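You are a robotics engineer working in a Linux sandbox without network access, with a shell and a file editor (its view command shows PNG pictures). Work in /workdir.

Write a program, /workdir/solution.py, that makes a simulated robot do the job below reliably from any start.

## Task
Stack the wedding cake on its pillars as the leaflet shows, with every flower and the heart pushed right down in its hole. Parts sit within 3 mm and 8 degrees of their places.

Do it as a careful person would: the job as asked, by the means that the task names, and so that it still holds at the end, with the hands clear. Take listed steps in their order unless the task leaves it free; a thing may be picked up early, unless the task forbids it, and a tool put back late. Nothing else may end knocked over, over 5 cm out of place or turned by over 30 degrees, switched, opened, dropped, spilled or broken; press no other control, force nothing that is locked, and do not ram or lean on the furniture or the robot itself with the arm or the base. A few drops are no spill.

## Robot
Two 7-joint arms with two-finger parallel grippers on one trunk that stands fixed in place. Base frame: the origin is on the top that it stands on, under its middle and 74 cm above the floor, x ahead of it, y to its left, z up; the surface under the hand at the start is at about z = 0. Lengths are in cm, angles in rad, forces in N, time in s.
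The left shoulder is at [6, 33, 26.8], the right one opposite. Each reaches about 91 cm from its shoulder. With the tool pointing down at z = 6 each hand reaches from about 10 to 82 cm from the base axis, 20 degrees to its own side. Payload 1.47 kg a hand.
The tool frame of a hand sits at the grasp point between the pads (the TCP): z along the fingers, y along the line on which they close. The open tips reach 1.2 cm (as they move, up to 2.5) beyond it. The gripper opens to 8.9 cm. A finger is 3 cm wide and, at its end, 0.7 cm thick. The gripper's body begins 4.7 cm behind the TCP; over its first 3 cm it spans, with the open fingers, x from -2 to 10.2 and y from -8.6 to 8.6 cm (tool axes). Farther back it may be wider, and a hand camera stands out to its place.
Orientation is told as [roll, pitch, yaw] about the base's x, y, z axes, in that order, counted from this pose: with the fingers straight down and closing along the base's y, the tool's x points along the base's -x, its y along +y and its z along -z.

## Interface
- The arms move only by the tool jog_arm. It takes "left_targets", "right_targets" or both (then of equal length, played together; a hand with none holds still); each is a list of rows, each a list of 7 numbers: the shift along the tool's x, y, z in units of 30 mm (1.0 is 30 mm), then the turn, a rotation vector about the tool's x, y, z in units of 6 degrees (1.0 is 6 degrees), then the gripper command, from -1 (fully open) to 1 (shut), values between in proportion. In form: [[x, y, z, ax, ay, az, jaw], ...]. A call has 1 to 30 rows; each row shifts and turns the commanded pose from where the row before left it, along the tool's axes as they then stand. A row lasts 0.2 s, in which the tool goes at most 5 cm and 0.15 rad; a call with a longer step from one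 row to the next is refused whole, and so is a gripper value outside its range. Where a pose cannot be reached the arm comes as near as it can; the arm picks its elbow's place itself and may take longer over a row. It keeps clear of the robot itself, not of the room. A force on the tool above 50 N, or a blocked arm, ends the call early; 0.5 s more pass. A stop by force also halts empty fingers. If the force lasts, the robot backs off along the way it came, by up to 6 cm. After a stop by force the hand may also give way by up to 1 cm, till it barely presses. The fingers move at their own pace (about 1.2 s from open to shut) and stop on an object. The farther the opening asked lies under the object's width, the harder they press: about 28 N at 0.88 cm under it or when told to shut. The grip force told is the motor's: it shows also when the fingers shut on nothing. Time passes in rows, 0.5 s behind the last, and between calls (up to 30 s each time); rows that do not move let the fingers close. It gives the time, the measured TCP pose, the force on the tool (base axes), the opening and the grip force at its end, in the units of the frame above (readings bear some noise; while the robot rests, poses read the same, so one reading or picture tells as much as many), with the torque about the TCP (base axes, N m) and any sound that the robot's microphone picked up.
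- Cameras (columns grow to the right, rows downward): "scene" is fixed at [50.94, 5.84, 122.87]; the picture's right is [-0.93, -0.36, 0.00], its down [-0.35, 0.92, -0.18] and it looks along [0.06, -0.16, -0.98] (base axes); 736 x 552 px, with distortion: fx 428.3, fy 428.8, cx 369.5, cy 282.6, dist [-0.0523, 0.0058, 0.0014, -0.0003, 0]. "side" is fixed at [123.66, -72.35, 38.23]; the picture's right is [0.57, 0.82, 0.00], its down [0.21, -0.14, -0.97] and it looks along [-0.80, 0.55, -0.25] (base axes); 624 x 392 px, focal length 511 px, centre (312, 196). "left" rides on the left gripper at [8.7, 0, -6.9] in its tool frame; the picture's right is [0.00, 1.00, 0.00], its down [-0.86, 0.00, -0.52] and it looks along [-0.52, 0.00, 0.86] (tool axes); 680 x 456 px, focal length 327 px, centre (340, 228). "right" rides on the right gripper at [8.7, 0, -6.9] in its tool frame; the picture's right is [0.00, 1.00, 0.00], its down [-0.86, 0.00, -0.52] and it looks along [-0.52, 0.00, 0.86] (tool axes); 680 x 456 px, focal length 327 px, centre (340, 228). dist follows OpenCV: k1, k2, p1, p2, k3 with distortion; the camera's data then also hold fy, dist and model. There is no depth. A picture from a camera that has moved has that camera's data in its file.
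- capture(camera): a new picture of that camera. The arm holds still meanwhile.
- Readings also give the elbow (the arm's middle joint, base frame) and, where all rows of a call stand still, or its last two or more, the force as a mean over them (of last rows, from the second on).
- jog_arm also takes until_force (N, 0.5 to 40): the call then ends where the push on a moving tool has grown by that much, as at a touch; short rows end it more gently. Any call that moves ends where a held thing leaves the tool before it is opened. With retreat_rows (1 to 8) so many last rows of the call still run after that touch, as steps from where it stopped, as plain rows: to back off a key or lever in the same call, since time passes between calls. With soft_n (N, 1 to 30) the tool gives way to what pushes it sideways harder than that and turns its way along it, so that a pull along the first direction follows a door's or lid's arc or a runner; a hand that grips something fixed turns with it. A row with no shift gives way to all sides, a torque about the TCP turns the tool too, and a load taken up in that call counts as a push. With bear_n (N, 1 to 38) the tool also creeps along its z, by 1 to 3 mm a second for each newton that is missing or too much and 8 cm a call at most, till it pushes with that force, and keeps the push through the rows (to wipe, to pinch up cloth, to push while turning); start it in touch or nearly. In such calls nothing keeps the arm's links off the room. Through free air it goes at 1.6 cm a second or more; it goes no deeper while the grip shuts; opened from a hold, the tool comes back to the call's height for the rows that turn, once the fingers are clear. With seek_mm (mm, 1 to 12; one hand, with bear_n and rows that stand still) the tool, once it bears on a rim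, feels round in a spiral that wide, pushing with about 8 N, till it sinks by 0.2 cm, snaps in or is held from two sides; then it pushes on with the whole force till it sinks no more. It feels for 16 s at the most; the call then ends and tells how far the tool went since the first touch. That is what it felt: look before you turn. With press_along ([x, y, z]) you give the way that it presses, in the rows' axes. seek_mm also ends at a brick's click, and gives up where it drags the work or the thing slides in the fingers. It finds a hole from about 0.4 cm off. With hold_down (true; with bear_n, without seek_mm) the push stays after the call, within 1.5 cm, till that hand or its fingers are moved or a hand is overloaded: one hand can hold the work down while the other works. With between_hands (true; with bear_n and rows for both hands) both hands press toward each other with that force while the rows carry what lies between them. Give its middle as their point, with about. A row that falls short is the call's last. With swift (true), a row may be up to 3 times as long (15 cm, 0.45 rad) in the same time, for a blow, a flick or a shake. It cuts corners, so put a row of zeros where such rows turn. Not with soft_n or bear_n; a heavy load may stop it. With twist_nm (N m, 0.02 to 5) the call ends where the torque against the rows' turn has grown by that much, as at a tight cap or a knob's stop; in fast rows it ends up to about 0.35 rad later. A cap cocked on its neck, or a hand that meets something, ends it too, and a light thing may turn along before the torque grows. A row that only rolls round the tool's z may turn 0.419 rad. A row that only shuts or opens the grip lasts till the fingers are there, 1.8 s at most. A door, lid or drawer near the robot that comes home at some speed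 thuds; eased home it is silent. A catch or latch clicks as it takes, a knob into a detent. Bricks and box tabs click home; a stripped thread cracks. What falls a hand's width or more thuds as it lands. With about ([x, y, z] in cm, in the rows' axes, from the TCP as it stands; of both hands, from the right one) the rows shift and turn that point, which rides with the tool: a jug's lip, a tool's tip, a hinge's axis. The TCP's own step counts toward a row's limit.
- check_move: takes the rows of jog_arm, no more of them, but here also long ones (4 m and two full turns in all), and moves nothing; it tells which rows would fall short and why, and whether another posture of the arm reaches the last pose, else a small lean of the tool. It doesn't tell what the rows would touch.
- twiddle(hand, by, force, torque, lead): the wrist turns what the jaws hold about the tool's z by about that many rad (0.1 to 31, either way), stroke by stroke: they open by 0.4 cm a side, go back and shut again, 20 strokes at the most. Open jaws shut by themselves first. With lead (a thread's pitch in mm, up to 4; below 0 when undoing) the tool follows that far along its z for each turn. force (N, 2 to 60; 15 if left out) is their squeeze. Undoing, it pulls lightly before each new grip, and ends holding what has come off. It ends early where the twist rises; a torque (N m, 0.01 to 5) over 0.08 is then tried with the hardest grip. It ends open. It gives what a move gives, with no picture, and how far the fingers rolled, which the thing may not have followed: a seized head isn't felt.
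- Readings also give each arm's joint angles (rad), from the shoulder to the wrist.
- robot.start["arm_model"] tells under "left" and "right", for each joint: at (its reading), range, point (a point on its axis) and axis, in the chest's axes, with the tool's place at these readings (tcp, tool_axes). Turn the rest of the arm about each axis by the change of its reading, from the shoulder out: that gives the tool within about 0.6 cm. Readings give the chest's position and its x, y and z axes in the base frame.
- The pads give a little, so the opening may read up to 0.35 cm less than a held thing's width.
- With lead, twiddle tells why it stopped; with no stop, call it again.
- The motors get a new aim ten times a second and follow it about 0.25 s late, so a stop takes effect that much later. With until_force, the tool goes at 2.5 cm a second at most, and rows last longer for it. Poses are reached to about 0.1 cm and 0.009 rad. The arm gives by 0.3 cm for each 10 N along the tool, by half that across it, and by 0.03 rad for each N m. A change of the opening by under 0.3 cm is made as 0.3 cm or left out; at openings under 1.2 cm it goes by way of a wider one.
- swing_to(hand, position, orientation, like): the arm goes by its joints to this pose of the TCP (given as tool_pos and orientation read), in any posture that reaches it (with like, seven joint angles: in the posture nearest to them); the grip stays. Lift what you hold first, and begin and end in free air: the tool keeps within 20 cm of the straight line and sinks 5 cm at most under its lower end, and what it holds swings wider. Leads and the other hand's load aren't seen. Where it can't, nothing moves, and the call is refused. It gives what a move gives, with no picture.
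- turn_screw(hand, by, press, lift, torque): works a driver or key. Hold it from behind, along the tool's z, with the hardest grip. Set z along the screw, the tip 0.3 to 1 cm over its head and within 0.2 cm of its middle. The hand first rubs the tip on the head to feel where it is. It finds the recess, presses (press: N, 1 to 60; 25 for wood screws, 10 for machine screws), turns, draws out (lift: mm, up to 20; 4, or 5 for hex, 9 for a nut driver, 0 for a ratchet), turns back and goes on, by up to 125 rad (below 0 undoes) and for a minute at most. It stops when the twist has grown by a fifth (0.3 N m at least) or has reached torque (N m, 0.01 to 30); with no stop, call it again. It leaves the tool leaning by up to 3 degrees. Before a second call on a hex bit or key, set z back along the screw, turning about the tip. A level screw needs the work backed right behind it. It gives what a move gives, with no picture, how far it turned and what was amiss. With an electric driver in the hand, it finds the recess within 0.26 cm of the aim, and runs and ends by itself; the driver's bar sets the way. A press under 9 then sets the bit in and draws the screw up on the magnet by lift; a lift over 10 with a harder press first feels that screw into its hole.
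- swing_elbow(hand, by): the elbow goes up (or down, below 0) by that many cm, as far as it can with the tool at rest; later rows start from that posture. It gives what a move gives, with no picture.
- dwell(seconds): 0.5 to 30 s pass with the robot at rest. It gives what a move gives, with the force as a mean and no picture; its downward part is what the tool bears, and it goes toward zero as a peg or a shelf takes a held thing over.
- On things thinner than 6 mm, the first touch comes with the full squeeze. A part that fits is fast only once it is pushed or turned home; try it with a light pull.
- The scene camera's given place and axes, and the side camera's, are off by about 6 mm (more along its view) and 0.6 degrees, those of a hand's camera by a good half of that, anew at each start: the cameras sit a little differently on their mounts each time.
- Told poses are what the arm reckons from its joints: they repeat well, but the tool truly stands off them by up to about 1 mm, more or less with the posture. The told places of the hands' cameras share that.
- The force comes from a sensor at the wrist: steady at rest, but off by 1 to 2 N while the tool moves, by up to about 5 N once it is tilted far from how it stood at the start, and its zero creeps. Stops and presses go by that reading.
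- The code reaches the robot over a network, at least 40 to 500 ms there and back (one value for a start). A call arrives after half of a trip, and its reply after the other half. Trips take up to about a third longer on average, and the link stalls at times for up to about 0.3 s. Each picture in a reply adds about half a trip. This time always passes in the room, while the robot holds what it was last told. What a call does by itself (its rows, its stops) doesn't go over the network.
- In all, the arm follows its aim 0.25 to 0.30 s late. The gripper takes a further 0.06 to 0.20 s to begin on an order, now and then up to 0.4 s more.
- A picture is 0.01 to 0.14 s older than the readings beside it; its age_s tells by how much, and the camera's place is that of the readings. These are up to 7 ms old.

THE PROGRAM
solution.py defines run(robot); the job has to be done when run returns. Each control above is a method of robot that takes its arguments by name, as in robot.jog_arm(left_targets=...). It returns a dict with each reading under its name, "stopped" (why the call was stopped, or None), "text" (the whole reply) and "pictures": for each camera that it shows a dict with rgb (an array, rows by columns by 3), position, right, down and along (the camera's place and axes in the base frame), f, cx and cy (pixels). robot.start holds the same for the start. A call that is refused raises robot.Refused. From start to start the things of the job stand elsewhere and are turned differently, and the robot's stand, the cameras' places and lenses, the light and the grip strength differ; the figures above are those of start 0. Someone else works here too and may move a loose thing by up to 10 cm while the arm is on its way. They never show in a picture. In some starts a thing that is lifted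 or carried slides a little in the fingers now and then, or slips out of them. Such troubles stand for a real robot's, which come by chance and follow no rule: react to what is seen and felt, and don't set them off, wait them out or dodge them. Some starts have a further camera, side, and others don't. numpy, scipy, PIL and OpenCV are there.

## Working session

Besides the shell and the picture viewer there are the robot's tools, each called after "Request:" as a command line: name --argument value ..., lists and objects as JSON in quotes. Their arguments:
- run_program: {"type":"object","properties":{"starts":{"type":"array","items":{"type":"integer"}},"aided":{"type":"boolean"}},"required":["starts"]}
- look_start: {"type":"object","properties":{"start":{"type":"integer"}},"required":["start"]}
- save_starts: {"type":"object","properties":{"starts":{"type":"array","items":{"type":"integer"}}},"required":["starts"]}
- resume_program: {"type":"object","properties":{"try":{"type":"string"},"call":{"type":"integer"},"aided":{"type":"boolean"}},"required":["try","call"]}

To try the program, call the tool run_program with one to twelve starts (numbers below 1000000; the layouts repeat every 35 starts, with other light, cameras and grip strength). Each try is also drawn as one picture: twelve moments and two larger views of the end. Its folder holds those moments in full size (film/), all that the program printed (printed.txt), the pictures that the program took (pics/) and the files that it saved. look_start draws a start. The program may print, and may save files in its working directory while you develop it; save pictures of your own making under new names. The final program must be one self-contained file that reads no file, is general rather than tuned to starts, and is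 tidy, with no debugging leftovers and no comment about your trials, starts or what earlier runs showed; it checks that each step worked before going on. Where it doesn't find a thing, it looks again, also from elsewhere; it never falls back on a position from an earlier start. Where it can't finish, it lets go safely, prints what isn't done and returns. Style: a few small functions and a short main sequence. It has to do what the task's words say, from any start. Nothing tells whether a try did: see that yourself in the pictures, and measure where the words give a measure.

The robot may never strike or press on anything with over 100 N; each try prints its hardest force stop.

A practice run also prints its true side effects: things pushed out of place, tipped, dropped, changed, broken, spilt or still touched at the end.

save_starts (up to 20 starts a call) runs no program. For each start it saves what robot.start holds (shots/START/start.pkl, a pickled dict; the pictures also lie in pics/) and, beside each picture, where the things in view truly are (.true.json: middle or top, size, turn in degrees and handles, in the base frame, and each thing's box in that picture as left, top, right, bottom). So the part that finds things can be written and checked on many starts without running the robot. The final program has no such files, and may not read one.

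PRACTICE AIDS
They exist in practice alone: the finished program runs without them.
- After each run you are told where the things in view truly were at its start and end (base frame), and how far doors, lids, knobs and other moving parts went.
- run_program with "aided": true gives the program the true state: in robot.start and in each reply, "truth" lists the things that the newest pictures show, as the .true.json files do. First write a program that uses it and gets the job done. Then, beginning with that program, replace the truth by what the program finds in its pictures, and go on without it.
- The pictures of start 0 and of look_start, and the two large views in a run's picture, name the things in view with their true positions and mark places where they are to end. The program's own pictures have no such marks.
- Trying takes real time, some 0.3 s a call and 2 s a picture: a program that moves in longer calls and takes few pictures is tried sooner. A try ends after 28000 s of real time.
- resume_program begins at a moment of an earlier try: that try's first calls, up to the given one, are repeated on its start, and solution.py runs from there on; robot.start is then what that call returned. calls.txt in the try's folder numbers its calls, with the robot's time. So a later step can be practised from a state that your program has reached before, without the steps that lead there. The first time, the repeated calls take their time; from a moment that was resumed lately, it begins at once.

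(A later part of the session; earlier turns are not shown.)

```bash
cd /workdir && cat src/c_see.py src/d_world.py
```

```text
# ---------------------------------------------------------------- pictures

SOCKET = 0.5    # radius of the socket in a pillar's cap


class View:
    """A picture with its camera; `mount` corrects the camera's told place and axes."""

    def __init__(self, camera, picture, mount):
        self.camera, self.picture, self.mount = camera, picture, mount
        self.focal = np.array([picture["f"], picture.get("fy", picture["f"])])
        self.centre = np.array([picture["cx"], picture["cy"]])
        self.dist = np.zeros(5) if picture.get("dist") is None else np.array(picture["dist"], float)
        self.rgb = cv2.GaussianBlur(np.asarray(picture["rgb"], np.float32), (0, 0), 0.7)
        self.grey = self.rgb.mean(2)
        self.found = {}

    @property
    def frame(self):
        axes = np.array([self.picture[axis] for axis in ("right", "down", "along")]).T
        return self.picture["position"] + axes @ self.mount[:3], axes @ Rotation.from_rotvec(self.mount[3:], degrees=True).as_matrix()

    def pixel(self, points):
        origin, axes = self.frame
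        local = (points - origin) @ axes
        x, y = np.moveaxis(local[..., :2] / local[..., 2:].clip(0.1), -1, 0)
        k1, k2, p1, p2, k3 = self.dist
        r2 = x * x + y * y
        gain = 1 + r2 * (k1 + r2 * (k2 + r2 * k3))
        bent = [x * gain + 2 * p1 * x * y + p2 * (r2 + 2 * x * x), y * gain + p1 * (r2 + 2 * y * y) + 2 * p2 * x * y]
        return np.stack(bent, -1) * self.focal + self.centre

    def rays(self, pixels):
        """Lines of sight, scaled to unit depth."""
        flat = ((pixels - self.centre) / self.focal).reshape(-1, 2)
        if len(flat):
            flat = cv2.undistortPoints(flat[:, None], np.eye(3), self.dist)[:, 0]
        return np.c_[flat, np.ones(len(flat))] @ self.frame[1].T

    def sample(self, image, points, outside=0.0):
        pixels = self.pixel(points)
        return map_coordinates(image, [pixels[..., 1], pixels[..., 0]], order=1, cval=outside)

    def shows(self, points):
        pixels = self.pixel(points)
        return ((pixels > 8) & (pixels < np.array(self.grey.shape[::-1]) - 8)).all(-1)

    @cached_property
    def tints(self):
        """How red and how blue each pixel is against green, without the picture's colour cast."""
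        logs = np.log(self.rgb + 10)
        tints = logs[..., ::2] - logs[..., 1:2]
        plain = (np.abs(tints).max(2) < 0.2) & (self.grey > 60)
        return np.moveaxis(tints - np.median(tints[plain], 0), 2, 0)

    @cached_property
    def greenness(self):
        return (-self.tints.max(0)).clip(0, 0.3)

    def mask(self, colour):
        red, blue = self.tints
        if colour in ("yellow", "gold"):
            return (red > 0.02) & (blue < -0.08) & ((red - blue) * np.sqrt(self.grey / 200) > 0.21)
        if colour == "red":
            return (red > 0.33) & (blue > -0.08) & (red > blue)
        return (blue > 0.14) & (red > 0.03) & (red < blue)

    def bloom(self, colour):
        """Petals of this colour, and calyxes and stems."""
        return np.uint8(self.mask(colour) | (self.greenness > 0.1))

    def blobs(self, colour):
        """Patches of a colour: their middles, and their longer and shorter radii, in pixels."""
        if colour not in self.found:
            if colour == "dark":
                masks = [self.grey < 0.72 * cv2.morphologyEx(self.grey, cv2.MORPH_CLOSE, np.ones((size, size))) for size in (11, 25, 57)]
            else:
                masks = [cv2.morphologyEx(np.uint8(self.mask(colour)), cv2.MORPH_CLOSE, np.ones((3, 3)))]
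            found = []
            for outline in (line for mask in masks for line in cv2.findContours(np.uint8(mask), cv2.RETR_LIST, cv2.CHAIN_APPROX_NONE)[0]):
                moments, area = cv2.moments(outline), -cv2.contourArea(outline, True)
                if area > 2:
                    spread = np.linalg.eigvalsh([[moments["mu20"], moments["mu11"]], [moments["mu11"], moments["mu02"]]])
                    radii = 2 * np.sqrt(spread[::-1].clip(0) / area)
                    if area > 0.8 * np.pi * radii.prod():
                        found.append([moments["m10"] / area, moments["m01"] / area, *radii + 0.5])
            self.found[colour] = np.reshape(found, (-1, 4))
        return self.found[colour]

    def spots(self, colour, height, radius):
        """Where round patches of this colour and size lie, if they are at this height."""
        blobs, origin = self.blobs(colour), self.frame[0]
        rays = self.rays(blobs[:, :2])
        depth = (height - origin[2]) / rays[:, 2]
        size = np.sqrt(blobs[:, 2] * blobs[:, 3]) * depth / self.focal[0] / radius
        return (origin + rays * depth[:, None])[(size > 0.6) & (size < 1.5) & (blobs[:, 2] < 2.2 * blobs[:, 3])]

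    def spot_near(self, colour, point, radius, within):
        spots = self.spots(colour, point[2], radius)
        if len(spots) and norm(spots - point).min() < within:
            return spots[norm(spots - point).argmin()]

    def plain_round(self, point, radius):
        """Whether the level surface round a disc is plain, as it is round a hole."""
        around = self.sample(self.grey, point + (radius + 0.7) * heading(np.arange(0, 360, 30.0)))
        return around.min() > 0.75 * around.max()

    def hole_near(self, point, radius, within):
        """The exact middle of a hole, from its rim."""
        middle = self.spot_near("dark", point, radius, within)
        if middle is None:
            return None
        spokes, steps = heading(np.arange(0, 360, 10.0)), np.linspace(0.4, 1.7, 40) * radius
        for _ in range(2):
            profiles = self.sample(self.grey, middle + spokes[:, None] * steps[:, None])
            rim = steps[np.gradient(profiles, axis=1).argmax(1)]
            fit = least_squares(lambda v: spokes[:, :2] @ v[:2] + v[2] - rim, [0, 0, radius], loss="cauchy", f_scale=0.02)
            middle = middle + [*fit.x[:2], 0]
        return middle if np.median(np.abs(fit.fun)) < 0.04 else None

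    def darkness(self, point, radius, reach):
        """Shifts in pixels round a point, and for each how much darker a level disc there is than its rim."""
        shifts = np.transpose(grid(*[np.linspace(-reach, reach, 61)] * 2)) * self.focal / norm(point - self.frame[0])
        spokes = heading(np.arange(0, 360, 20.0))
        inside, outside = (map_coordinates(np.log(self.grey + 10), (self.pixel(point + r * spokes) + shifts[:, None]).T[::-1], order=1, mode="nearest")
                           for r in (0.6 * radius, radius + 0.25))
        return shifts, np.percentile(outside, 25, axis=0) - inside.mean(0)

    def line_up(self, hole, radius):
        """Shifts the picture so that the hole near this point falls on it; tells whether there is one."""
        shifts, contrast = self.darkness(hole, radius, 0.8)
        if contrast.max() < 0.12:
            return False
        self.centre = self.centre + np.average(shifts, 0, (contrast - 0.85 * contrast.max()).clip(0))
        return True

    def has(self, part):
        """Whether the part is seen to be at this pose: a pillar by its socket, others by their colour."""
        if part.kind.colour == "white":
            return self.darkness(part.along(0), SOCKET, 0.4)[1].max() > 0.15
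        spokes = turn(unit(part.head - self.frame[0]), np.arange(0, 360, 30.0)) @ self.frame[1][:, 0]
        points = part.head + np.multiply.outer([0.2, 0.45, 0.7], spokes) * part.kind.width / 2
        return self.sample(np.float32(self.bloom(part.kind.colour)), points).mean() > 0.3

    def patches(self, colour, known):
        """Middles and radii, in pixels, of the heads of a colour, apart from the known round things."""
        _, labels = cv2.connectedComponents(cv2.morphologyEx(self.bloom(colour), cv2.MORPH_CLOSE, np.ones((5, 5))))
        labels *= self.mask(colour)
        hulls = [cv2.moments(cv2.convexHull(cv2.findNonZero(np.uint8(labels == label)))) for label in np.flatnonzero(np.bincount(labels.ravel()) > 12) if label]
        found = np.reshape([[hull["m10"] / hull["m00"], hull["m01"] / hull["m00"], np.sqrt(hull["m00"] / np.pi)] for hull in hulls if hull["m00"]], (-1, 3))
        for point, radius in known:
            found = found[norm(np.cross(unit(self.rays(found[:, :2])), point - self.frame[0])) > radius]
        return found


def crossings(first, second, first_pixels, second_pixels):
    """Where pairs of lines of sight come nearest, and by how much they miss each other."""
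    a, b, start, base = unit(first.rays(first_pixels)), unit(second.rays(second_pixels)), first.frame[0], second.frame[0] - first.frame[0]
    normal = np.cross(a, b)
    s, t = ((np.cross(base, ray) * normal).sum(1) / (norm(normal) ** 2).clip(1e-9) for ray in (b, a))
    near, far = start + s[:, None] * a, start + base + t[:, None] * b
    return (near + far) / 2, np.where((s > 5) & (t > 5) & (norm(normal) > 0.12), norm(near - far), np.inf)


def heads(first, second, kind, known=()):
    """Places where both views show a patch of the colour and size of this kind's head."""
    pairs = np.reshape(list(product(first.patches(kind.colour, known), second.patches(kind.colour, known))), (-1, 2, 3))
    points, miss = crossings(first, second, pairs[:, 0, :2], pairs[:, 1, :2])
    sizes = np.array([pairs[:, k, 2] * ((points - view.frame[0]) @ view.frame[1][:, 2]) / view.focal[0] for k, view in enumerate((first, second))])
    sizes /= 1.8 if kind is HEART else kind.width / 2
    return points[(miss < 0.9) & (sizes.min(0) > 0.4) & (sizes.max(0) < 1.4) & (points[:, 2] > -1)]


def flower_at(head, kind, views):
    """The pose of the flower whose head is about here. One that shows no stem can only be standing on it."""
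    rise, stem = np.linspace(-1, 1, 1500), kind.length - kind.head
    axes = heading(137.5 * np.arange(len(rise))) * np.sqrt(1 - rise ** 2)[:, None] + np.outer(rise, UP)
    stems = head + axes[:, None] * np.linspace(kind.head + 0.8, stem, 8)[:, None]
    green = sum(np.sqrt(view.sample(cv2.dilate(view.greenness, np.ones((3, 3))), stems).mean(1)) for view in views) * (stems[:, -1, 2] > -0.5)
    best = green.argmax()
    log("  stem", kind.name, head.round(2), axes[best].round(2), green[best].round(2))
    if abs(head[2] - stem) < 0.6 and (green[best] < 1 or axes[best, 2] < -0.9):
        return Part(kind, head * [1, 1, 0], -UP, X)
    if green[best] < 0.7:
        return None
    part = refit(Part(kind, stems[best, -1], axes[best], X), views, 0.8)
    if part.axis[2] > 0.97:
        return Part(kind, np.array([*part.along(2.5)[:2], part.tip[2]]), UP, X)
    return part


def textured_points(first, second):
    """Points on printed or patterned things that both views show."""
    (here, looks), (there, others) = (cv2.SIFT_create(contrastThreshold=0.015).detectAndCompute(np.uint8(view.grey), None) for view in (first, second))
    if min(len(here), len(there)) < 2:
        return np.zeros((0, 3))
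    pairs = [(*here[best.queryIdx].pt, *there[best.trainIdx].pt) for best, next_best in cv2.BFMatcher().knnMatch(looks, others, 2)
             if best.distance < 0.75 * next_best.distance]
    points, miss = crossings(first, second, *np.split(np.reshape(pairs, (-1, 4)), 2, 1))
    points = points[miss < 0.6]
    return points[cKDTree(points).query_ball_point(points, 5, return_length=True) > 3]


def marks(holder):
    """What may be seen of each slot: its hole, or its flower's head. Yields slot, colour, point, radius."""
    for slot, (kind, _, _) in enumerate(holder.slots):
        yield slot, "dark", holder.hole(slot), kind.hole
        if kind in FLOWERS and slot in holder.filled:
            yield slot, kind.colour, holder.part(slot).head, kind.width / 2


def locate(holder, views, level, near=None):
    """Finds the pattern of a holder whose underside is at `level`; tells whether it did. A head counts more than a hole."""
    model = replace(holder, base=level * UP, yaw=0.0)
    pairs = [(slot, 1.1 if colour == "dark" else 1.5, *point[:2], *spot[:2]) for view in views for slot, colour, point, radius in marks(model)
             for spot in view.spots(colour, point[2], radius) if norm(spot) < 110 and (colour != "dark" or view.plain_round(spot, radius))]
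    if not pairs:
        return False
    (slots, weights), own, seen = np.array(pairs)[:, :2].T, np.array(pairs)[:, 2:4], np.array(pairs)[:, 4:]
    period, votes = 120 if holder.plate else 360, []
    for yaw in range(0, period, 2):
        centres = seen - own @ turn(UP, yaw)[:2, :2].T
        tree, support = cKDTree(centres), np.zeros((len(pairs), len(holder.slots)))
        close = tree.sparse_distance_matrix(tree, 0.7, output_type="ndarray")
        np.maximum.at(support, (close["i"], slots[close["j"]].astype(int)), weights[close["j"]] - close["v"] / 5)
        evidence = support.sum(1) * (near is None or norm(centres - near[:2]) < 13)
        votes.append((evidence.max(), yaw, norm(centres - centres[evidence.argmax()]) < 0.7))
    evidence, yaw, agree = max(votes, key=lambda vote: vote[0])
    if evidence < (4 if holder.plate else 9.5):
        return False
    fit = least_squares(lambda v: (own[agree] @ turn(UP, v[2])[:2, :2].T + v[:2] - seen[agree]).ravel(), [*seen[agree].mean(0), yaw])
    holder.base = np.array([*fit.x[:2], level])
    holder.yaw += wrap(fit.x[2] - holder.yaw, period)
    return True


def refine(holders, views, mounts=()):
    """Fits the holders' poses, and the mounts given, to the marks in the views."""
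    sightings = []
    for view, holder in product(views, holders):
        for index, (_, colour, point, radius) in enumerate(marks(holder)):
            distance = norm(point - view.frame[0])
            spot = view.hole_near(point, radius, 0.8) if colour == "dark" else view.spot_near(colour, point, radius, 0.8)
            if spot is not None and distance < 60:
                blur = 0.3 if point[2] == holder.hole(0)[2] else 0.3 + 30 / distance
                sightings.append((view, holder, index, view.pixel(spot), blur))

    def misses(values):
        for holder, (x, y, yaw) in zip(holders, values[:3 * len(holders)].reshape(-1, 3)):
            holder.base, holder.yaw = np.array([x, y, holder.base[2]]), yaw
        for mount, value in zip(mounts, values[3 * len(holders):].reshape(-1, 6)):
            mount[:] = value
        points = {holder: [mark[2] for mark in marks(holder)] for holder in holders}
        seen = [(view.pixel(points[holder][index]) - pixel) / blur for view, holder, index, pixel, blur in sightings]
        return np.concatenate(seen + [mount / 0.35 for mount in mounts] + [(values - first) / 20])

    first = np.concatenate([[*holder.base[:2], holder.yaw] for holder in holders] + list(mounts))
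    misses(least_squares(misses, first, loss="soft_l1", max_nfev=25).x)


def occupancy(holder, views):
    """The slots whose part is seen, and the others whose hole is seen."""
    slots = range(len(holder.slots))
    taken = {slot for view, slot in product(views, slots) if view.has(holder.part(slot))}
    holes = {slot for view, slot in product(views, slots) if view.spot_near("dark", holder.hole(slot), holder.slots[slot][0].hole, 0.5) is not None}
    return taken, holes - taken


def outline_score(view, kind, tips, axes):
    """How well the outline of the stem or shaft fits the picture, for each of many poses."""
    taper = 2.2 * kind.shank
    bare = kind.sink - 0.5 if kind in FLOWERS else kind.length - 4
    up = np.r_[np.linspace(0.25, 1, 4) * taper, np.linspace(taper, bare, 9)[1:]]
    radii = np.interp(up, [0, taper], [kind.tip, kind.shank])
    sight = unit(tips - view.frame[0])
    side = unit(np.cross(axes, sight))
    forward = np.cross(sight, side)
    middles = tips[:, None] - up[:, None] * axes[:, None]
    blur = 1.3 * norm(tips[0] - view.frame[0]) / view.focal[0]
    end = tips + kind.tip * np.abs((sight * axes).sum(1))[:, None] * forward
    edges = [(middles + sign * radii[:, None] * side[:, None], sign * side[:, None]) for sign in (-1, 1)] + [(end[:, None], forward[:, None])]
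    scores = []
    for points, outward in edges:
        if kind in FLOWERS:
            step = view.sample(view.greenness, points - blur * outward) - view.sample(view.greenness, points + blur * outward)
        else:
            step = norm(np.stack([view.sample(image, points - blur * outward) - view.sample(image, points + blur * outward)
                                  for image in (np.log(view.grey + 10), *view.tints)], -1))
        scores.append(np.sqrt(step.clip(0, 0.5) + 0.01).mean(1))
    return np.sqrt(scores[0] * scores[1]) + 0.25 * scores[2]


def refit(part, views, reach):
    """The pose near this one whose outline fits the views best; `reach` is how far it may be off."""
    kind, head, tip = part.kind, part.head, part.tip
    offsets = np.linspace(-1, 1, 25)
    at_head, at_tip = np.array(grid(offsets, offsets))[..., None]
    for scale in (reach, reach / 2, 0.2, 0.1):
        for view in views + [None] * (kind in FLOWERS):
            axis = unit(tip - head)
            if view:
                side = unit(np.cross(axis, tip - view.frame[0]))
                heads, tips = head + at_head * scale * side / 2, tip + at_tip * scale * side
            else:
                heads, tips = [end + np.outer(offsets * min(scale, 1), axis) for end in (head, tip)]
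            score = sum(outline_score(one, kind, tips, unit(tips - heads)) for one in ([view] if view else views))
            score -= (0.1 if kind in FLOWERS else 0.6) * norm(heads - part.head) + 0.02 * norm(tips - part.tip)
            head, tip = heads[score.argmax()], tips[score.argmax()]
    return Part(kind, tip, unit(tip - head), part.face)


# ---------------------------------------------------------------- the table and what stands on it

TABLE = solid((0, 0), -9, -1, 200)
BACK_PANEL = solid((-36, -36), 0, 70, 0, (6.5, 90), 45)
POLE = [solid((0, 0), 0, 7.5, 5.2), solid((-3, 0), 7, 10, 0, (10, 2.8))] + [solid((1.5 - z / 4, 0), z - 5, z + 5, 3) for z in range(15, 70, 10)]
LOOKOUTS = {"right": [(56, -20), (48, -5), (62, -34), (36, -18)], "left": [(29, 14), (42, 2), (26, 28), (22, 4)]}


class World:
    """The robot, and what is known of the things before it."""

    def __init__(self, robot):
        self.robot, self.state = robot, dict(robot.start)
        self.left, self.right = Arm(self, "left"), Arm(self, "right")
        self.mounts = {camera: np.zeros(6) for camera in ("left", "right", "scene")}
        self.rack, self.tiers = new_kit()
        self.fixed = [TABLE, BACK_PANEL, *POLE] + [solid(arm.shoulder, 0, arm.shoulder[2] + 5, 5.5) for arm in (self.left, self.right)]
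        self.loose = []

    def call(self, control, **arguments):
        reply = getattr(self.robot, control)(**arguments)
        self.state.update(reply)
        return reply

    def capture(self, camera):
        return View(camera, self.call("capture", camera=camera)["pictures"][camera], self.mounts[camera])

    def other(self, arm):
        return self.left if arm is self.right else self.right

    @property
    def holders(self):
        return [holder for holder in (self.rack, *self.tiers) if holder.base is not None]

    def missing(self, kind):
        """How many parts of a kind are in no hole."""
        placed = sum(holder.slots[slot][0] is kind for holder in self.holders for slot in holder.filled)
        return len(self.rack.slots_for(kind)) - placed

    def known(self):
        """The heads and the holes that may be taken for a loose part: middles and radii."""
        return [(holder.part(slot).head, 2.3 if kind is HEART else 1.0) if slot in holder.filled else (holder.hole(slot), kind.hole)
                for holder in self.holders for slot, (kind, _, _) in enumerate(holder.slots)]

    def solids(self, without=None):
        return self.fixed + [piece for thing in self.holders + self.loose if thing is not without for piece in thing.solids()]


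def look_down(arm, x, y, height=52):
    return arm.look(np.array([x, y, 0.0]), height, pitch=90)


def locate_holders(world):
    """Finds the rack and the tiers from high up; gives the views."""
    bottom, middle, top = world.tiers
    views, levels = [], {world.rack: 0, bottom: 0, middle: STAND_TOP, top: STAND_TOP}
    for right, left in zip(LOOKOUTS["right"], LOOKOUTS["left"]):
        views += [look_down(world.right, *right), look_down(world.left, *left)]
        missing = [holder for holder in levels if not locate(holder, views, levels[holder])]
        if not missing:
            return views
    raise Trouble(f"the {missing[0].name} is not in sight")


def map_leaflet(world):
    """Finds the slanted leaflet by its print, and notes it as something to keep clear of."""
    views, points = [], np.zeros((0, 3))
    for count, (ahead, aside) in enumerate(((48, -12), (41, -4), (33, 3), (50, 0), (42, -18), (30, -8))):
        views.append(look_down(world.right, *world.right.shoulder[:2] + (ahead, aside), 58))
        points = np.concatenate([points] + [textured_points(view, views[-1]) for view in views[:-1]])
        points = points[(points[:, 2] > 5) & (clearance(points[:, None], 3, world.solids()) > 0)]
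        if count >= 2 and len(points) >= 40:
            break
    if len(points) < 10:
        raise Trouble("the leaflet is not in sight")
    flat = np.c_[points[:, :2], np.ones(len(points))]
    fit = least_squares(lambda plane: flat @ plane - points[:, 2], np.linalg.lstsq(flat, points[:, 2])[0], loss="cauchy")
    points, slope, back = points[np.abs(fit.fun) < 2.5], norm(fit.x[:2]), unit(np.array([*fit.x[:2], 0]))
    along = np.cross(UP, back)
    ends, top = np.array([(points @ along).min(), (points @ along).max()]), points[:, 2].max() + 2.5
    for height in np.arange(0, top, 3):
        middle = ends.mean() * along + ((height - fit.x[2]) / slope + 5) * back
        world.fixed.append(solid(middle, 0, min(height + 3, top), 1, (4.5, np.ptp(ends) / 2 + 2.5), bearing(back)))
    log("leaflet", len(views), len(points), "slope", slope.round(2), "width", np.ptp(ends).round(1), "top", top.round(1), bearing(back).round(), record=dict(points=points))


def survey(world):
    """Finds the things of the job, and from close views of them how the hand cameras sit."""
    rack, (bottom, middle, top) = world.rack, world.tiers
    views = locate_holders(world)
    map_leaflet(world)
    for arm, sights in ((world.left, ((bottom, 0), (middle, 60), (middle, -60), (top, 0))), (world.right, ((bottom, -70), (bottom, 70), (rack, 0)))):
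        views += [arm.look(holder.base + holder.height * UP, 30 if holder is rack else 23, twist) for holder, twist in sights]
    for _ in range(2):
        refine([rack, *world.tiers], views, [world.mounts["left"], world.mounts["right"]])
    rack.filled -= occupancy(rack, views[-1:])[1]
    top.front = 60 * round((rack.yaw - top.yaw) / 60)
    log("survey", [(*h.base[:2].round(2), round(h.yaw, 1)) for h in world.holders], set(range(16)) - rack.filled, record=dump(world))


def remeasure(world, holder, arm):
    """Looks at a holder from above, and from elsewhere if need be; takes its pose anew and gives its occupancy."""
    if not arm.load:
        arm.fingers(FULL_GAP)
    views = []
    for distance, twist in ((24, 0), (30, 70), (42, -70)):
        views.append(arm.look(holder.base + holder.height * UP, distance + 6 * (holder is world.rack), twist))
        taken, empty = occupancy(holder, views)
        if not empty and len(taken) >= len(holder.slots) - 1:
            return taken, empty
        if locate(holder, views, holder.base[2], holder.base):
            refine([holder], views)
            return occupancy(holder, views)
    raise Trouble(f"the {holder.name} is not in sight")
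```

```bash
cd /workdir && cat src/e_parts.py src/g_run.py src/z_dev.py; cat tmp/q6.py
```

```text
# ---------------------------------------------------------------- flowers, pillars and the heart

SEARCH = [(66, -12), (66, -32), (52, -22), (36, -16), (46, 10), (60, -48), (26, 6)]
ENTRY = 4.5     # how far above a part the hand starts down
MISHAPS = 4     # how many are borne for each kind of part


def spot_loose(world, views):
    """Notes roughly where flowers lie about, on the table or on top of something."""
    supports = [TABLE] + [piece for holder in world.holders for piece in holder.body()]
    for kind, earlier in product(filter(world.missing, FLOWERS), views[:-1]):
        for head in heads(earlier, views[-1], kind, world.known()):
            resting = 0.6 < clearance(head[None] + 0.8 * UP, 0, supports) < 6.5
            if resting and clearance(head[None], 0, world.fixed[1:]) > 0 and all(norm(head - part.head) > 1.8 for part in world.loose):
                world.loose.append(Part(kind, head - (kind.length - kind.head) * UP, -UP, X))


def examine(world, arm, rough):
    """Looks closely at a loose part; gives its pose, or None if it is not there."""
    views = [arm.look(rough.head, 21, twist, pitch) for twist, pitch in ((-110, 50), (0, 88), (110, 50))]
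    near = [head for pair in combinations(views, 2) for head in heads(*pair, rough.kind, world.known()) if norm(head - rough.head) < 2.2]
    part = flower_at(np.median(near, 0), rough.kind, views) if near else None
    log("examine", rough.kind.name, np.round(near, 1).tolist(), part and (part.head.round(2), part.axis.round(2)), record=dict(rough=rough, part=part))
    return part


def find(world, arm, kind):
    """Finds a part that is not in the rack."""
    views = []
    for lookout in (None, *SEARCH):
        if lookout:
            arm.fingers(FULL_GAP)
            views.append(look_down(arm, *lookout, 46))
            spot_loose(world, views)
            log("spotted", *[(part.kind.colour, *part.head.round()) for part in world.loose])
        for rough in sorted((part for part in world.loose if part.kind is kind), key=lambda part: part.head[2]):
            part = examine(world, arm, rough)
            world.loose.remove(rough)
            if part:
                world.loose.append(part)
                return part
    raise Trouble(f"a {kind.name} is nowhere to be seen")


def grip_place(part):
    """Where to take a part as it stands or lies: distance from its top, width, and the fingers' reach past it."""
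    kind, rise = part.kind, part.axis[2]
    if rise > 0.5:
        return kind.length - 3.6 * kind.shank, 2 * kind.shank, 0.7
    if rise < -0.8 or kind in FLOWERS:
        return kind.head, kind.width, kind.bite
    return 4.9 if kind is HEART else 2.2, 2 * kind.shank, 0.85


def grasps(part):
    """Tool positions, rotations and costs for taking a part. The slant is the angle from the fingers to its tip."""
    kind, (at, width, bite) = part.kind, grip_place(part)
    standing, inverted = part.axis[2] < -0.8, part.axis[2] > 0.5
    if standing:
        options = (0, 180) if kind is HEART else range(0, 360, 15), (0, -12, 12, -24), (0, -0.8, 0.8), [1], [0]
    elif inverted:
        options = range(0, 360, 15), np.r_[108:181:8, -108:-180:-8], (-0.8, 0.8), [1], [0]
    else:
        options = np.r_[-24:25:6, 156:205:6], range(-112, 113, 8), (0, -0.8, 0.8), (1, 0.75, 0.5, 0.35), (0, -22, 22, -40, 40) if kind in FLOWERS else [0]
    roll, slant, offset, share, skew = grid(*options)
    across = unit(part.face - part.axis * (part.face @ part.axis) if standing else np.cross(part.axis, UP + 0.02 * X))
    rotations = turn(UP, skew) @ turn(part.axis, roll) @ np.transpose([np.cross(across, part.axis), across, part.axis]) @ turn(Y, -slant)
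    positions = part.along(at) - np.einsum("nij,nj->ni", rotations, np.c_[offset, 0 * offset, tip_reach(width) - share * bite])
    sine, cosine = np.sin(np.radians(slant)), np.cos(np.radians(slant))
    if inverted:
        costs = np.abs(np.abs(slant) - 116) / 20 + np.where(offset * sine < 0, 0, np.inf)
    else:
        overhang = share * bite * cosine + 1.5 * np.abs(sine) - offset * sine
        unseen, useless = (slant < -18) & (slant > -68), (slant < -98) | (slant > 34)
        costs = np.abs(slant) / (10 if standing else 80) + 2 * unseen + 3.5 * useless + (at + overhang + kind.sink - kind.length).clip(0)
        costs = np.select([skew == 0, offset * sine > 0.4], [costs, np.abs(slant) / 80 + 7], np.inf)
    costs += np.abs(offset) * (2.5 if standing else 0.5) + 3 * (1 - share) + 3 * np.abs(rotations[:, 2, 1]) + np.abs(wrap(bearing(rotations[:, :, 1]) - 270)) / 360
    usable = (positions[:, 2] > lowest(rotations, hand_balls(width + SLACK)) + 0.2) & (rotations[:, 2, 2] < -0.2)
    return positions[usable], rotations[usable], costs[usable]


def pick(world, arm, part, solids):
    """Takes a part and lifts it clear, unless it is no longer there."""
    kind, (at, width, _) = part.kind, grip_place(part)
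    positions, rotations, costs = grasps(part)
    costs += 4 * sum(np.einsum("nij,ij->n", rotations, failed) > 2.85 for failed in arm.failed_grasps)
    best, q = arm.choose(positions, rotations, costs, ENTRY, width + SLACK, solids)
    arm.failed_grasps.append(rotations[best])
    arm.fingers(width + SLACK)
    arm.travel(positions[best] + ENTRY * UP, rotations[best], q)
    view = world.capture(arm.name)
    log("before pick", kind.name, "seen", view.has(part), "cost", costs[best].round(2), "axis", (part.axis @ rotations[best]).round(2),
        "z", rotations[best][:, 2].round(2), record=dict(part=part, pose=arm.pose))
    if not view.has(part):
        raise Trouble(f"a {kind.name} is not where it was")
    if arm.jog(positions[best], rotations[best], until_force=5) and arm.pose[0][2] > positions[best][2] + 0.3:
        arm.rise(ENTRY)
        raise Trouble(f"the hand met something above a {kind.name}")
    arm.fingers(width - (0.7 if kind in FLOWERS else 1.2))
    log("  gripped", arm.gap, arm.read("finger_force"), arm.read("contact_force"))
    if not max(arm.asked, 0) + 0.25 < arm.gap < width + 0.6:
        arm.let_go(ENTRY)
        raise Trouble(f"the fingers did not get hold of a {kind.name}")
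    position, rotation = arm.pose
    arm.load = part.moved(-rotation.T @ position, rotation.T)
    arm.load.tip[1] -= arm.load.along(at)[1]
    arm.failed_grasps.clear()


def take(world, arm, kind):
    """Gets a part of this kind into the hand: one that lies about, or else one from the rack."""
    rack = world.rack
    if world.missing(kind):
        part = find(world, arm, kind)
        pick(world, arm, part, arm.obstacles(part))
        world.loose.remove(part)
    else:
        slot = min(rack.filled.intersection(rack.slots_for(kind)))
        part = rack.part(slot)
        pick(world, arm, part, [piece for piece in arm.obstacles() if piece not in part.solids()])
        rack.filled.remove(slot)
    arm.rise(5.3)


def free_places(world, arm):
    """Handy places with room around them, between things that are known to stand on the table."""
    known = [holder.hole(slot)[:2] for holder in (world.rack, *world.tiers) for slot in range(len(holder.slots))] + [arm.shoulder[:2]]
    places = np.transpose(grid(range(10, 80, 3), world.tiers[0].base[1] - np.arange(6, 50, 3), [0]))
    places = places[Delaunay(known).find_simplex(places[:, :2]) >= 0]
    room = clearance(places[:, None] + 2 * UP, 0, world.solids()[1:])
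    return places[np.argsort(np.abs(norm(places - arm.shoulder) - 55) / 4 - room.clip(None, 7.5))[:5]]


def lay_down(world, arm):
    """Puts the held part on its side at a free place; if the grip does not allow that, on its head."""
    load, places = arm.load, free_places(world, arm)
    place, yaw, tilt = grid(range(len(places)), range(0, 360, 30), range(-72, 29, 4))
    rotations = tool(yaw, tilt)
    axes, rest = rotations @ load.axis, lowest(rotations, load.balls())
    height = np.maximum(rest, lowest(rotations, hand_balls(arm.gap))) + 0.15
    positions = places[place.astype(int)] - (rotations @ load.head) * [1, 1, 0] + np.outer(height, UP)
    inward = np.abs(wrap(bearing(axes) - arm.facing(positions)))
    costs = np.select([(axes[:, 2] < 0.26) & (axes[:, 2] > -0.5), axes[:, 2] > 0.998], [6 * np.abs(axes[:, 2] + 0.1) + (inward / 90) ** 2, 8], np.inf)
    best, q = arm.choose(positions, rotations, costs + height - rest + place / 4, ENTRY, arm.gap + SLACK, arm.obstacles(), wanted=2)
    arm.travel(positions[best] + ENTRY * UP, rotations[best], q)
    arm.jog(positions[best] - 0.6 * (axes[best, 2] > 0.9) * UP, rotations[best], 0.5, until_force=3)
    world.loose.append(load.moved(*arm.pose))
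    log("laid down", world.loose[-1].head.round(1), world.loose[-1].axis.round(2), "tilt", tilt[best], "drop", (height - rest)[best].round(2))
    arm.let_go(ENTRY + 1)


def upright(load, yaws):
    """Tool rotations that point the load straight down."""
    return turn(UP, yaws) @ Rotation.align_vectors([-UP], [TOOL_DOWN @ load.axis])[0].as_matrix() @ TOOL_DOWN


def free_length(arm):
    """How deep the held part can go into a tier before the fingers come down on it."""
    fingers, rotation = hand_balls(arm.gap), upright(arm.load, 0)
    return min(arm.load.kind.sink, -(rotation @ arm.load.tip)[2] - lowest(rotation, fingers[fingers[:, 2] > -3]) - 0.2)


def hover_over(world, arm, seat):
    """Brings the held part upright over its hole; gives the tool's yaw."""
    load, kind, depth = arm.load, seat.kind, free_length(arm)
    yaws, costs = np.arange(0, 360, 15.0), 0
    if kind is HEART:
        yaws = bearing(seat.face) - bearing(upright(load, 0) @ load.face) + np.arange(0, 360, 60.0)
        costs = np.tile([0, 2, 2], 2)
    rotations = upright(load, yaws)
    positions = seat.tip + (kind.sink - depth) * UP - rotations @ load.tip
    back = depth + (1.6 if kind.shank < 0.5 else 3.8)
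    costs = costs + np.abs(wrap(yaws - 180)) / 180 + (wrap(yaws, 180) / 50) ** 2
    best, q = arm.choose(positions, rotations, costs, back, arm.gap + SLACK, arm.obstacles())
    arm.travel(positions[best] + back * UP, rotations[best], q)
    return yaws[best]


def watch(world, point, twist=0):
    """Sets the left camera to see a point from the side."""
    world.left.aim_camera(point + 2 * UP, 27, twist - 90, 22)


def sight_load(world, arm, hole):
    """The pose of the held part in the hand, from two pictures that are each lined up on the hole below it."""
    position, rotation = arm.pose
    part, views = arm.load.moved(position, rotation), []
    for camera, twist in ((arm.name, None), ("left", None), ("left", 55), ("left", -55), ("left", 0)):
        if twist is not None:
            with suppress(Trouble):
                watch(world, hole, twist)
        view = world.capture(camera)
        aside = np.cross(part.axis, unit(part.tip - view.frame[0]))
        if norm(aside) > 0.3 and view.shows(np.array([hole, part.tip])).all() and view.line_up(hole, part.kind.hole):
            for other, other_aside in views:
                if norm(np.cross(unit(aside), unit(other_aside))) > 0.55:
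                    fit = refit(part, [other, view], 1.5)
                    log("sight", part.kind.name, "tip", ((fit.tip - part.tip) @ rotation).round(2), "head", ((fit.head - part.head) @ rotation).round(2),
                        [((v.centre - [340, 228]) / 327 * norm(hole - v.frame[0])).round(2) for v in (other, view)], "gap", arm.gap,
                        record=dict(load=arm.load, pose=arm.pose, hole=hole, fit=fit))
                    return fit.moved(-rotation.T @ position, rotation.T)
            views.append((view, aside))
        else:
            log("  view unusable", camera, twist, norm(aside).round(2))
    raise Trouble(f"the hole for a {part.kind.name} is not in sight")


def push_in(arm, hole, yaw):
    """Feeds the held part into its hole, and draws it out again if it sticks; gives how deep it is in."""
    kind, rotation, free, above = arm.load.kind, upright(arm.load, yaw), free_length(arm), arm.pose[0][2]
    at_mouth = hole - rotation @ arm.load.tip
    arm.jog(at_mouth + (0.5 if kind in FLOWERS else 1.0) * UP, rotation)
    for force in (3, 6, 10):
        met = arm.jog(at_mouth - (free + 0.5 * (free == kind.sink)) * UP, rotation, step=0.45, until_force=force)
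        depth = at_mouth[2] - arm.pose[0][2]
        log("  push", force, "depth", round(depth, 2), "of", round(free, 2), met, arm.read("contact_force"), arm.gap)
        if depth > free - 0.15 or depth < 0.2 or (force > 3 and depth < 1):
            break
    if depth < 0.5 * kind.sink:
        arm.rise(above - arm.pose[0][2])
    return depth


def press(world, arm, seat, above):
    """Pushes a part right down with the shut fingers; tells whether it is felt to be there."""
    top = seat.along(0) + tip_reach(0.3) * UP
    yaws = np.arange(0, 360, 30.0)
    rotations, solids = tool(yaws), [piece for piece in arm.obstacles() if piece not in seat.solids()]
    best, q = arm.choose(np.tile(top, (len(yaws), 1)), rotations, np.abs(wrap(yaws - bearing(arm.pose[1][:, 1]) + 90)) / 90, above, 0.3, solids)
    arm.fingers(0.3)
    arm.travel(top + above * UP, rotations[best], q)
    for force in (4, 10):
        arm.jog(top - 0.6 * UP, rotations[best], step=0.4, until_force=force)
        proud = arm.pose[0][2] - top[2]
        log("  press", force, "proud", round(proud, 2))
        if proud < 0.15:
            break
    arm.rise(above - proud)
    return abs(proud) < 0.3


def insert(world, arm, tier, slot):
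    """Puts the held part into its hole, right down."""
    seat, hole = tier.part(slot), tier.hole(slot)
    watch(world, hole)
    for _ in range(5):
        yaw = hover_over(world, arm, seat)
        expected, arm.load = arm.load, sight_load(world, arm, hole)
        if norm(arm.load.tip - expected.tip) < 0.6 and (depth := push_in(arm, hole, yaw)) >= 0.5 * seat.kind.sink:
            break
    else:
        raise Trouble(f"a {seat.kind.name} does not go into its hole")
    arm.let_go(ENTRY)
    tier.filled.add(slot)
    seen = world.capture(arm.name).has(seat)
    log("  after", seen)
    if not (seen and abs(depth - seat.kind.sink) < 0.18 or press(world, arm, seat, max(seat.kind.sink - depth, 0) + 2)):
        tier.filled.remove(slot)
        raise Trouble(f"a {seat.kind.name} is not right down in its hole")


def well_held(arm):
    """Whether the part can be put in as it is held: the hand not below it, its tip free and in the camera's view."""
    load = arm.load
    return load.axis[2] > -0.17 and load.axis[0] < 0.57 and abs(load.axis[1]) < 0.3 and free_length(arm) > 0.55 * load.kind.sink


def take_stock(world, arm, tier, kind):
    """After a mishap, sees anew where the rack and the tier stand and what is in their holes."""
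    if arm.load and arm.load.axis[2] < 0.9:
        lay_down(world, arm)
    taken, empty = remeasure(world, world.rack, arm)
    world.rack.filled = (world.rack.filled | taken) - empty
    _, empty = remeasure(world, tier, arm)
    tier.filled -= empty
    for slot in set(tier.slots_for(kind)) - tier.filled - empty:
        if not arm.load and world.missing(kind) and press(world, arm, tier.part(slot), kind.sink + 1):
            tier.filled.add(slot)
    log("stock", sorted(world.rack.filled), sorted(tier.filled), world.rack.base[:2].round(1), tier.base[:2].round(1))


def fill(world, tier, kind):
    """Sets all parts of a kind into a tier, beginning farthest from the watching left hand."""
    arm, mishaps, unsure = world.right, 0, False
    for _ in range(30):
        slots = sorted(set(tier.slots_for(kind)) - tier.filled, key=lambda slot: tier.hole(slot)[1])
        if not slots:
            return
        try:
            if unsure:
                take_stock(world, arm, tier, kind)
            elif not arm.load:
                take(world, arm, kind)
            elif well_held(arm):
                insert(world, arm, tier, slots[0])
            else:
                lay_down(world, arm)
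            unsure = False
        except Trouble as trouble:
            log("RETRY", repr(trouble), say=True, record=dump(world))
            mishaps, unsure = mishaps + 1, True
            if mishaps > MISHAPS:
                raise
    raise Trouble(f"a {kind.name} cannot be taken so that it goes in")


def decorate(world, tier):
    """Sets in a tier's flowers, then its pillars or the heart, and sees from above that none is missing."""
    for _ in range(3):
        for kind in dict.fromkeys(kind for kind, _, _ in tier.slots):
            fill(world, tier, kind)
        taken, empty = remeasure(world, tier, world.right)
        log("checked", tier.name, sorted(taken), sorted(empty), tier.base.round(2), round(tier.yaw, 1))
        if not empty:
            return
        tier.filled -= empty
    raise Trouble(f"the parts do not stay in the {tier.name}")


# ---------------------------------------------------------------- the job

def report(world, trouble):
    print(f"Stopped: {trouble}.")
    for tier in world.tiers:
        lacking = [kind.name for slot, (kind, _, _) in enumerate(tier.slots) if slot not in tier.filled]
        if tier is not world.tiers[0] and not tier.seated:
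            print(f"Not done: the {tier.name} is not on its pillars.")
        if lacking:
            print(f"Not done: the {tier.name} lacks {', '.join(lacking)}.")


def clear_hands(world):
    """Puts down what is held, at a free place or else straight below, and takes both hands away."""
    with suppress(Trouble):
        if world.right.load:
            lay_down(world, world.right)
    with suppress(Trouble):
        if world.right.load:
            world.right.jog(world.right.pose[0] * [1, 1, 0], step=1, until_force=3)
            world.right.let_go(ENTRY)
    for arm in (world.right, world.left):
        with suppress(Trouble):
            arm.park()


def run(robot):
    world = World(robot)
    bottom, middle, top = world.tiers
    try:
        survey(world)
        decorate(world, bottom)
        stack(world, middle, bottom)
        decorate(world, middle)
        stack(world, top, middle)
        decorate(world, top)
    except Trouble as trouble:
        log("TROUBLE", str(trouble), record=dump(world))
        report(world, trouble)
    clear_hands(world)
    log("end", say=True, record=dump(world))

import pickle as _pickle
import time as _time
_LOG = {"calls": 0, "t": 0, "records": [], "shots": 0, "began": _time.time(), "truth": None}
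np.set_printoptions(suppress=True, legacy="1.25")
_plain_call = World.call


def _counted(self, control, **arguments):
    try:
        reply = _plain_call(self, control, **arguments)
    except self.robot.Refused as error:
        log("REFUSED", control, str(error)[:150], np.round(arguments.get("position", 0), 1), np.round(arguments.get("like", 0), 2))
        raise
    if _LOG["t"] > 1000:
        raise TimeoutError("practice limit")
    _LOG["calls"] += 1
    _LOG["shots"] += control == "capture"
    _LOG["t"] = reply.get("t") or _LOG["t"]
    if control == "capture" and reply.get("truth") is not None:
        _LOG["records"].append((_LOG["shots"], ("truth",), reply["truth"]))
    if reply.get("stopped") and "changed by as much as was asked" not in reply["stopped"]:
        log("STOPPED", control, reply["stopped"][:200], "gap", reply.get("right_finger_gap"), "load", bool(self.right.load))
    if reply.get("sound"):
        log("SOUND", reply["sound"], say=True)
    return reply


World.call = _counted


def dump(world):
    return dict(state={k: v for k, v in world.state.items() if k != "pictures"}, holders=[(h.base, h.yaw, h.front, set(h.filled)) for h in (world.rack, *world.tiers)],
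                fixed=list(world.fixed), mounts=world.mounts, asked=(world.left.asked, world.right.asked), load=world.right.load, loose=list(world.loose))


def _plain(v):
    return dict(vars(v), kind=v.kind.name) if isinstance(v, Part) else [_plain(x) for x in v] if isinstance(v, list) else v


def log(*words, record=None, say=False):
    stamp = f"[{_LOG['calls']}|p{_LOG['shots']}|{_LOG['t']:.0f}s|{(_time.time() - _LOG['began']) / 60:.0f}m]"
    with open("log.txt", "a") as file:
        print(stamp, *words, file=file)
    if say:
        print(stamp, *words)
    if record is not None:
        _LOG["records"].append((_LOG["shots"], tuple(map(str, words[:2])), {k: _plain(v) for k, v in record.items()}))
        _pickle.dump(_LOG["records"], open("records.pkl", "wb"))


_job = run


def run(robot):
    import traceback
    try:
        _job(robot)
    except Exception:
        log("CRASH", traceback.format_exc()[-1200:])
        print("CRASH", traceback.format_exc()[-120:])
import sys;sys.argv=sys.argv[:1]+sys.argv[1:]
src=open('/workdir/dev/mock.py').read().split("if __name__")[0]
src=src.replace("s.notes.append(f'short {n} {p.round()}')","s.notes.append(f'{s.t:.0f}s short {n} {p.round()} err {norm(s.pose(n)[0]-p):.2f} q {q[0].round(2)}')")
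exec(src)
def only_stack(r):
    w=World(r);b,m,t=w.tiers
    try:
        survey(w)
        for lo,hi in((b,m),(m,t)):
            lo.filled=set(range(6));watch(w,lo.hole(5));w.rack.filled-=set(w.rack.slots_for(lo.slots[0][0])+w.rack.slots_for(lo.slots[3][0]));remeasure(w,lo,w.right)
            stack(w,hi,lo)
    except Trouble as e:
        import traceback;log('TROUBLE',traceback.format_exc()[-400:])
for i in map(int,sys.argv[1:]):
    lines,r,t=mock(i,main=only_stack)
    print(i,round(r.least,1),[l.split('spin')[1] for l in lines if 'carry' in l and 'spin' in l],[l for l in lines if 'order' in l],r.notes[:1],r.notes[-1:],[l for l in lines if 'TROUBLE' in l or 'CRASH' in l],flush=True)
```

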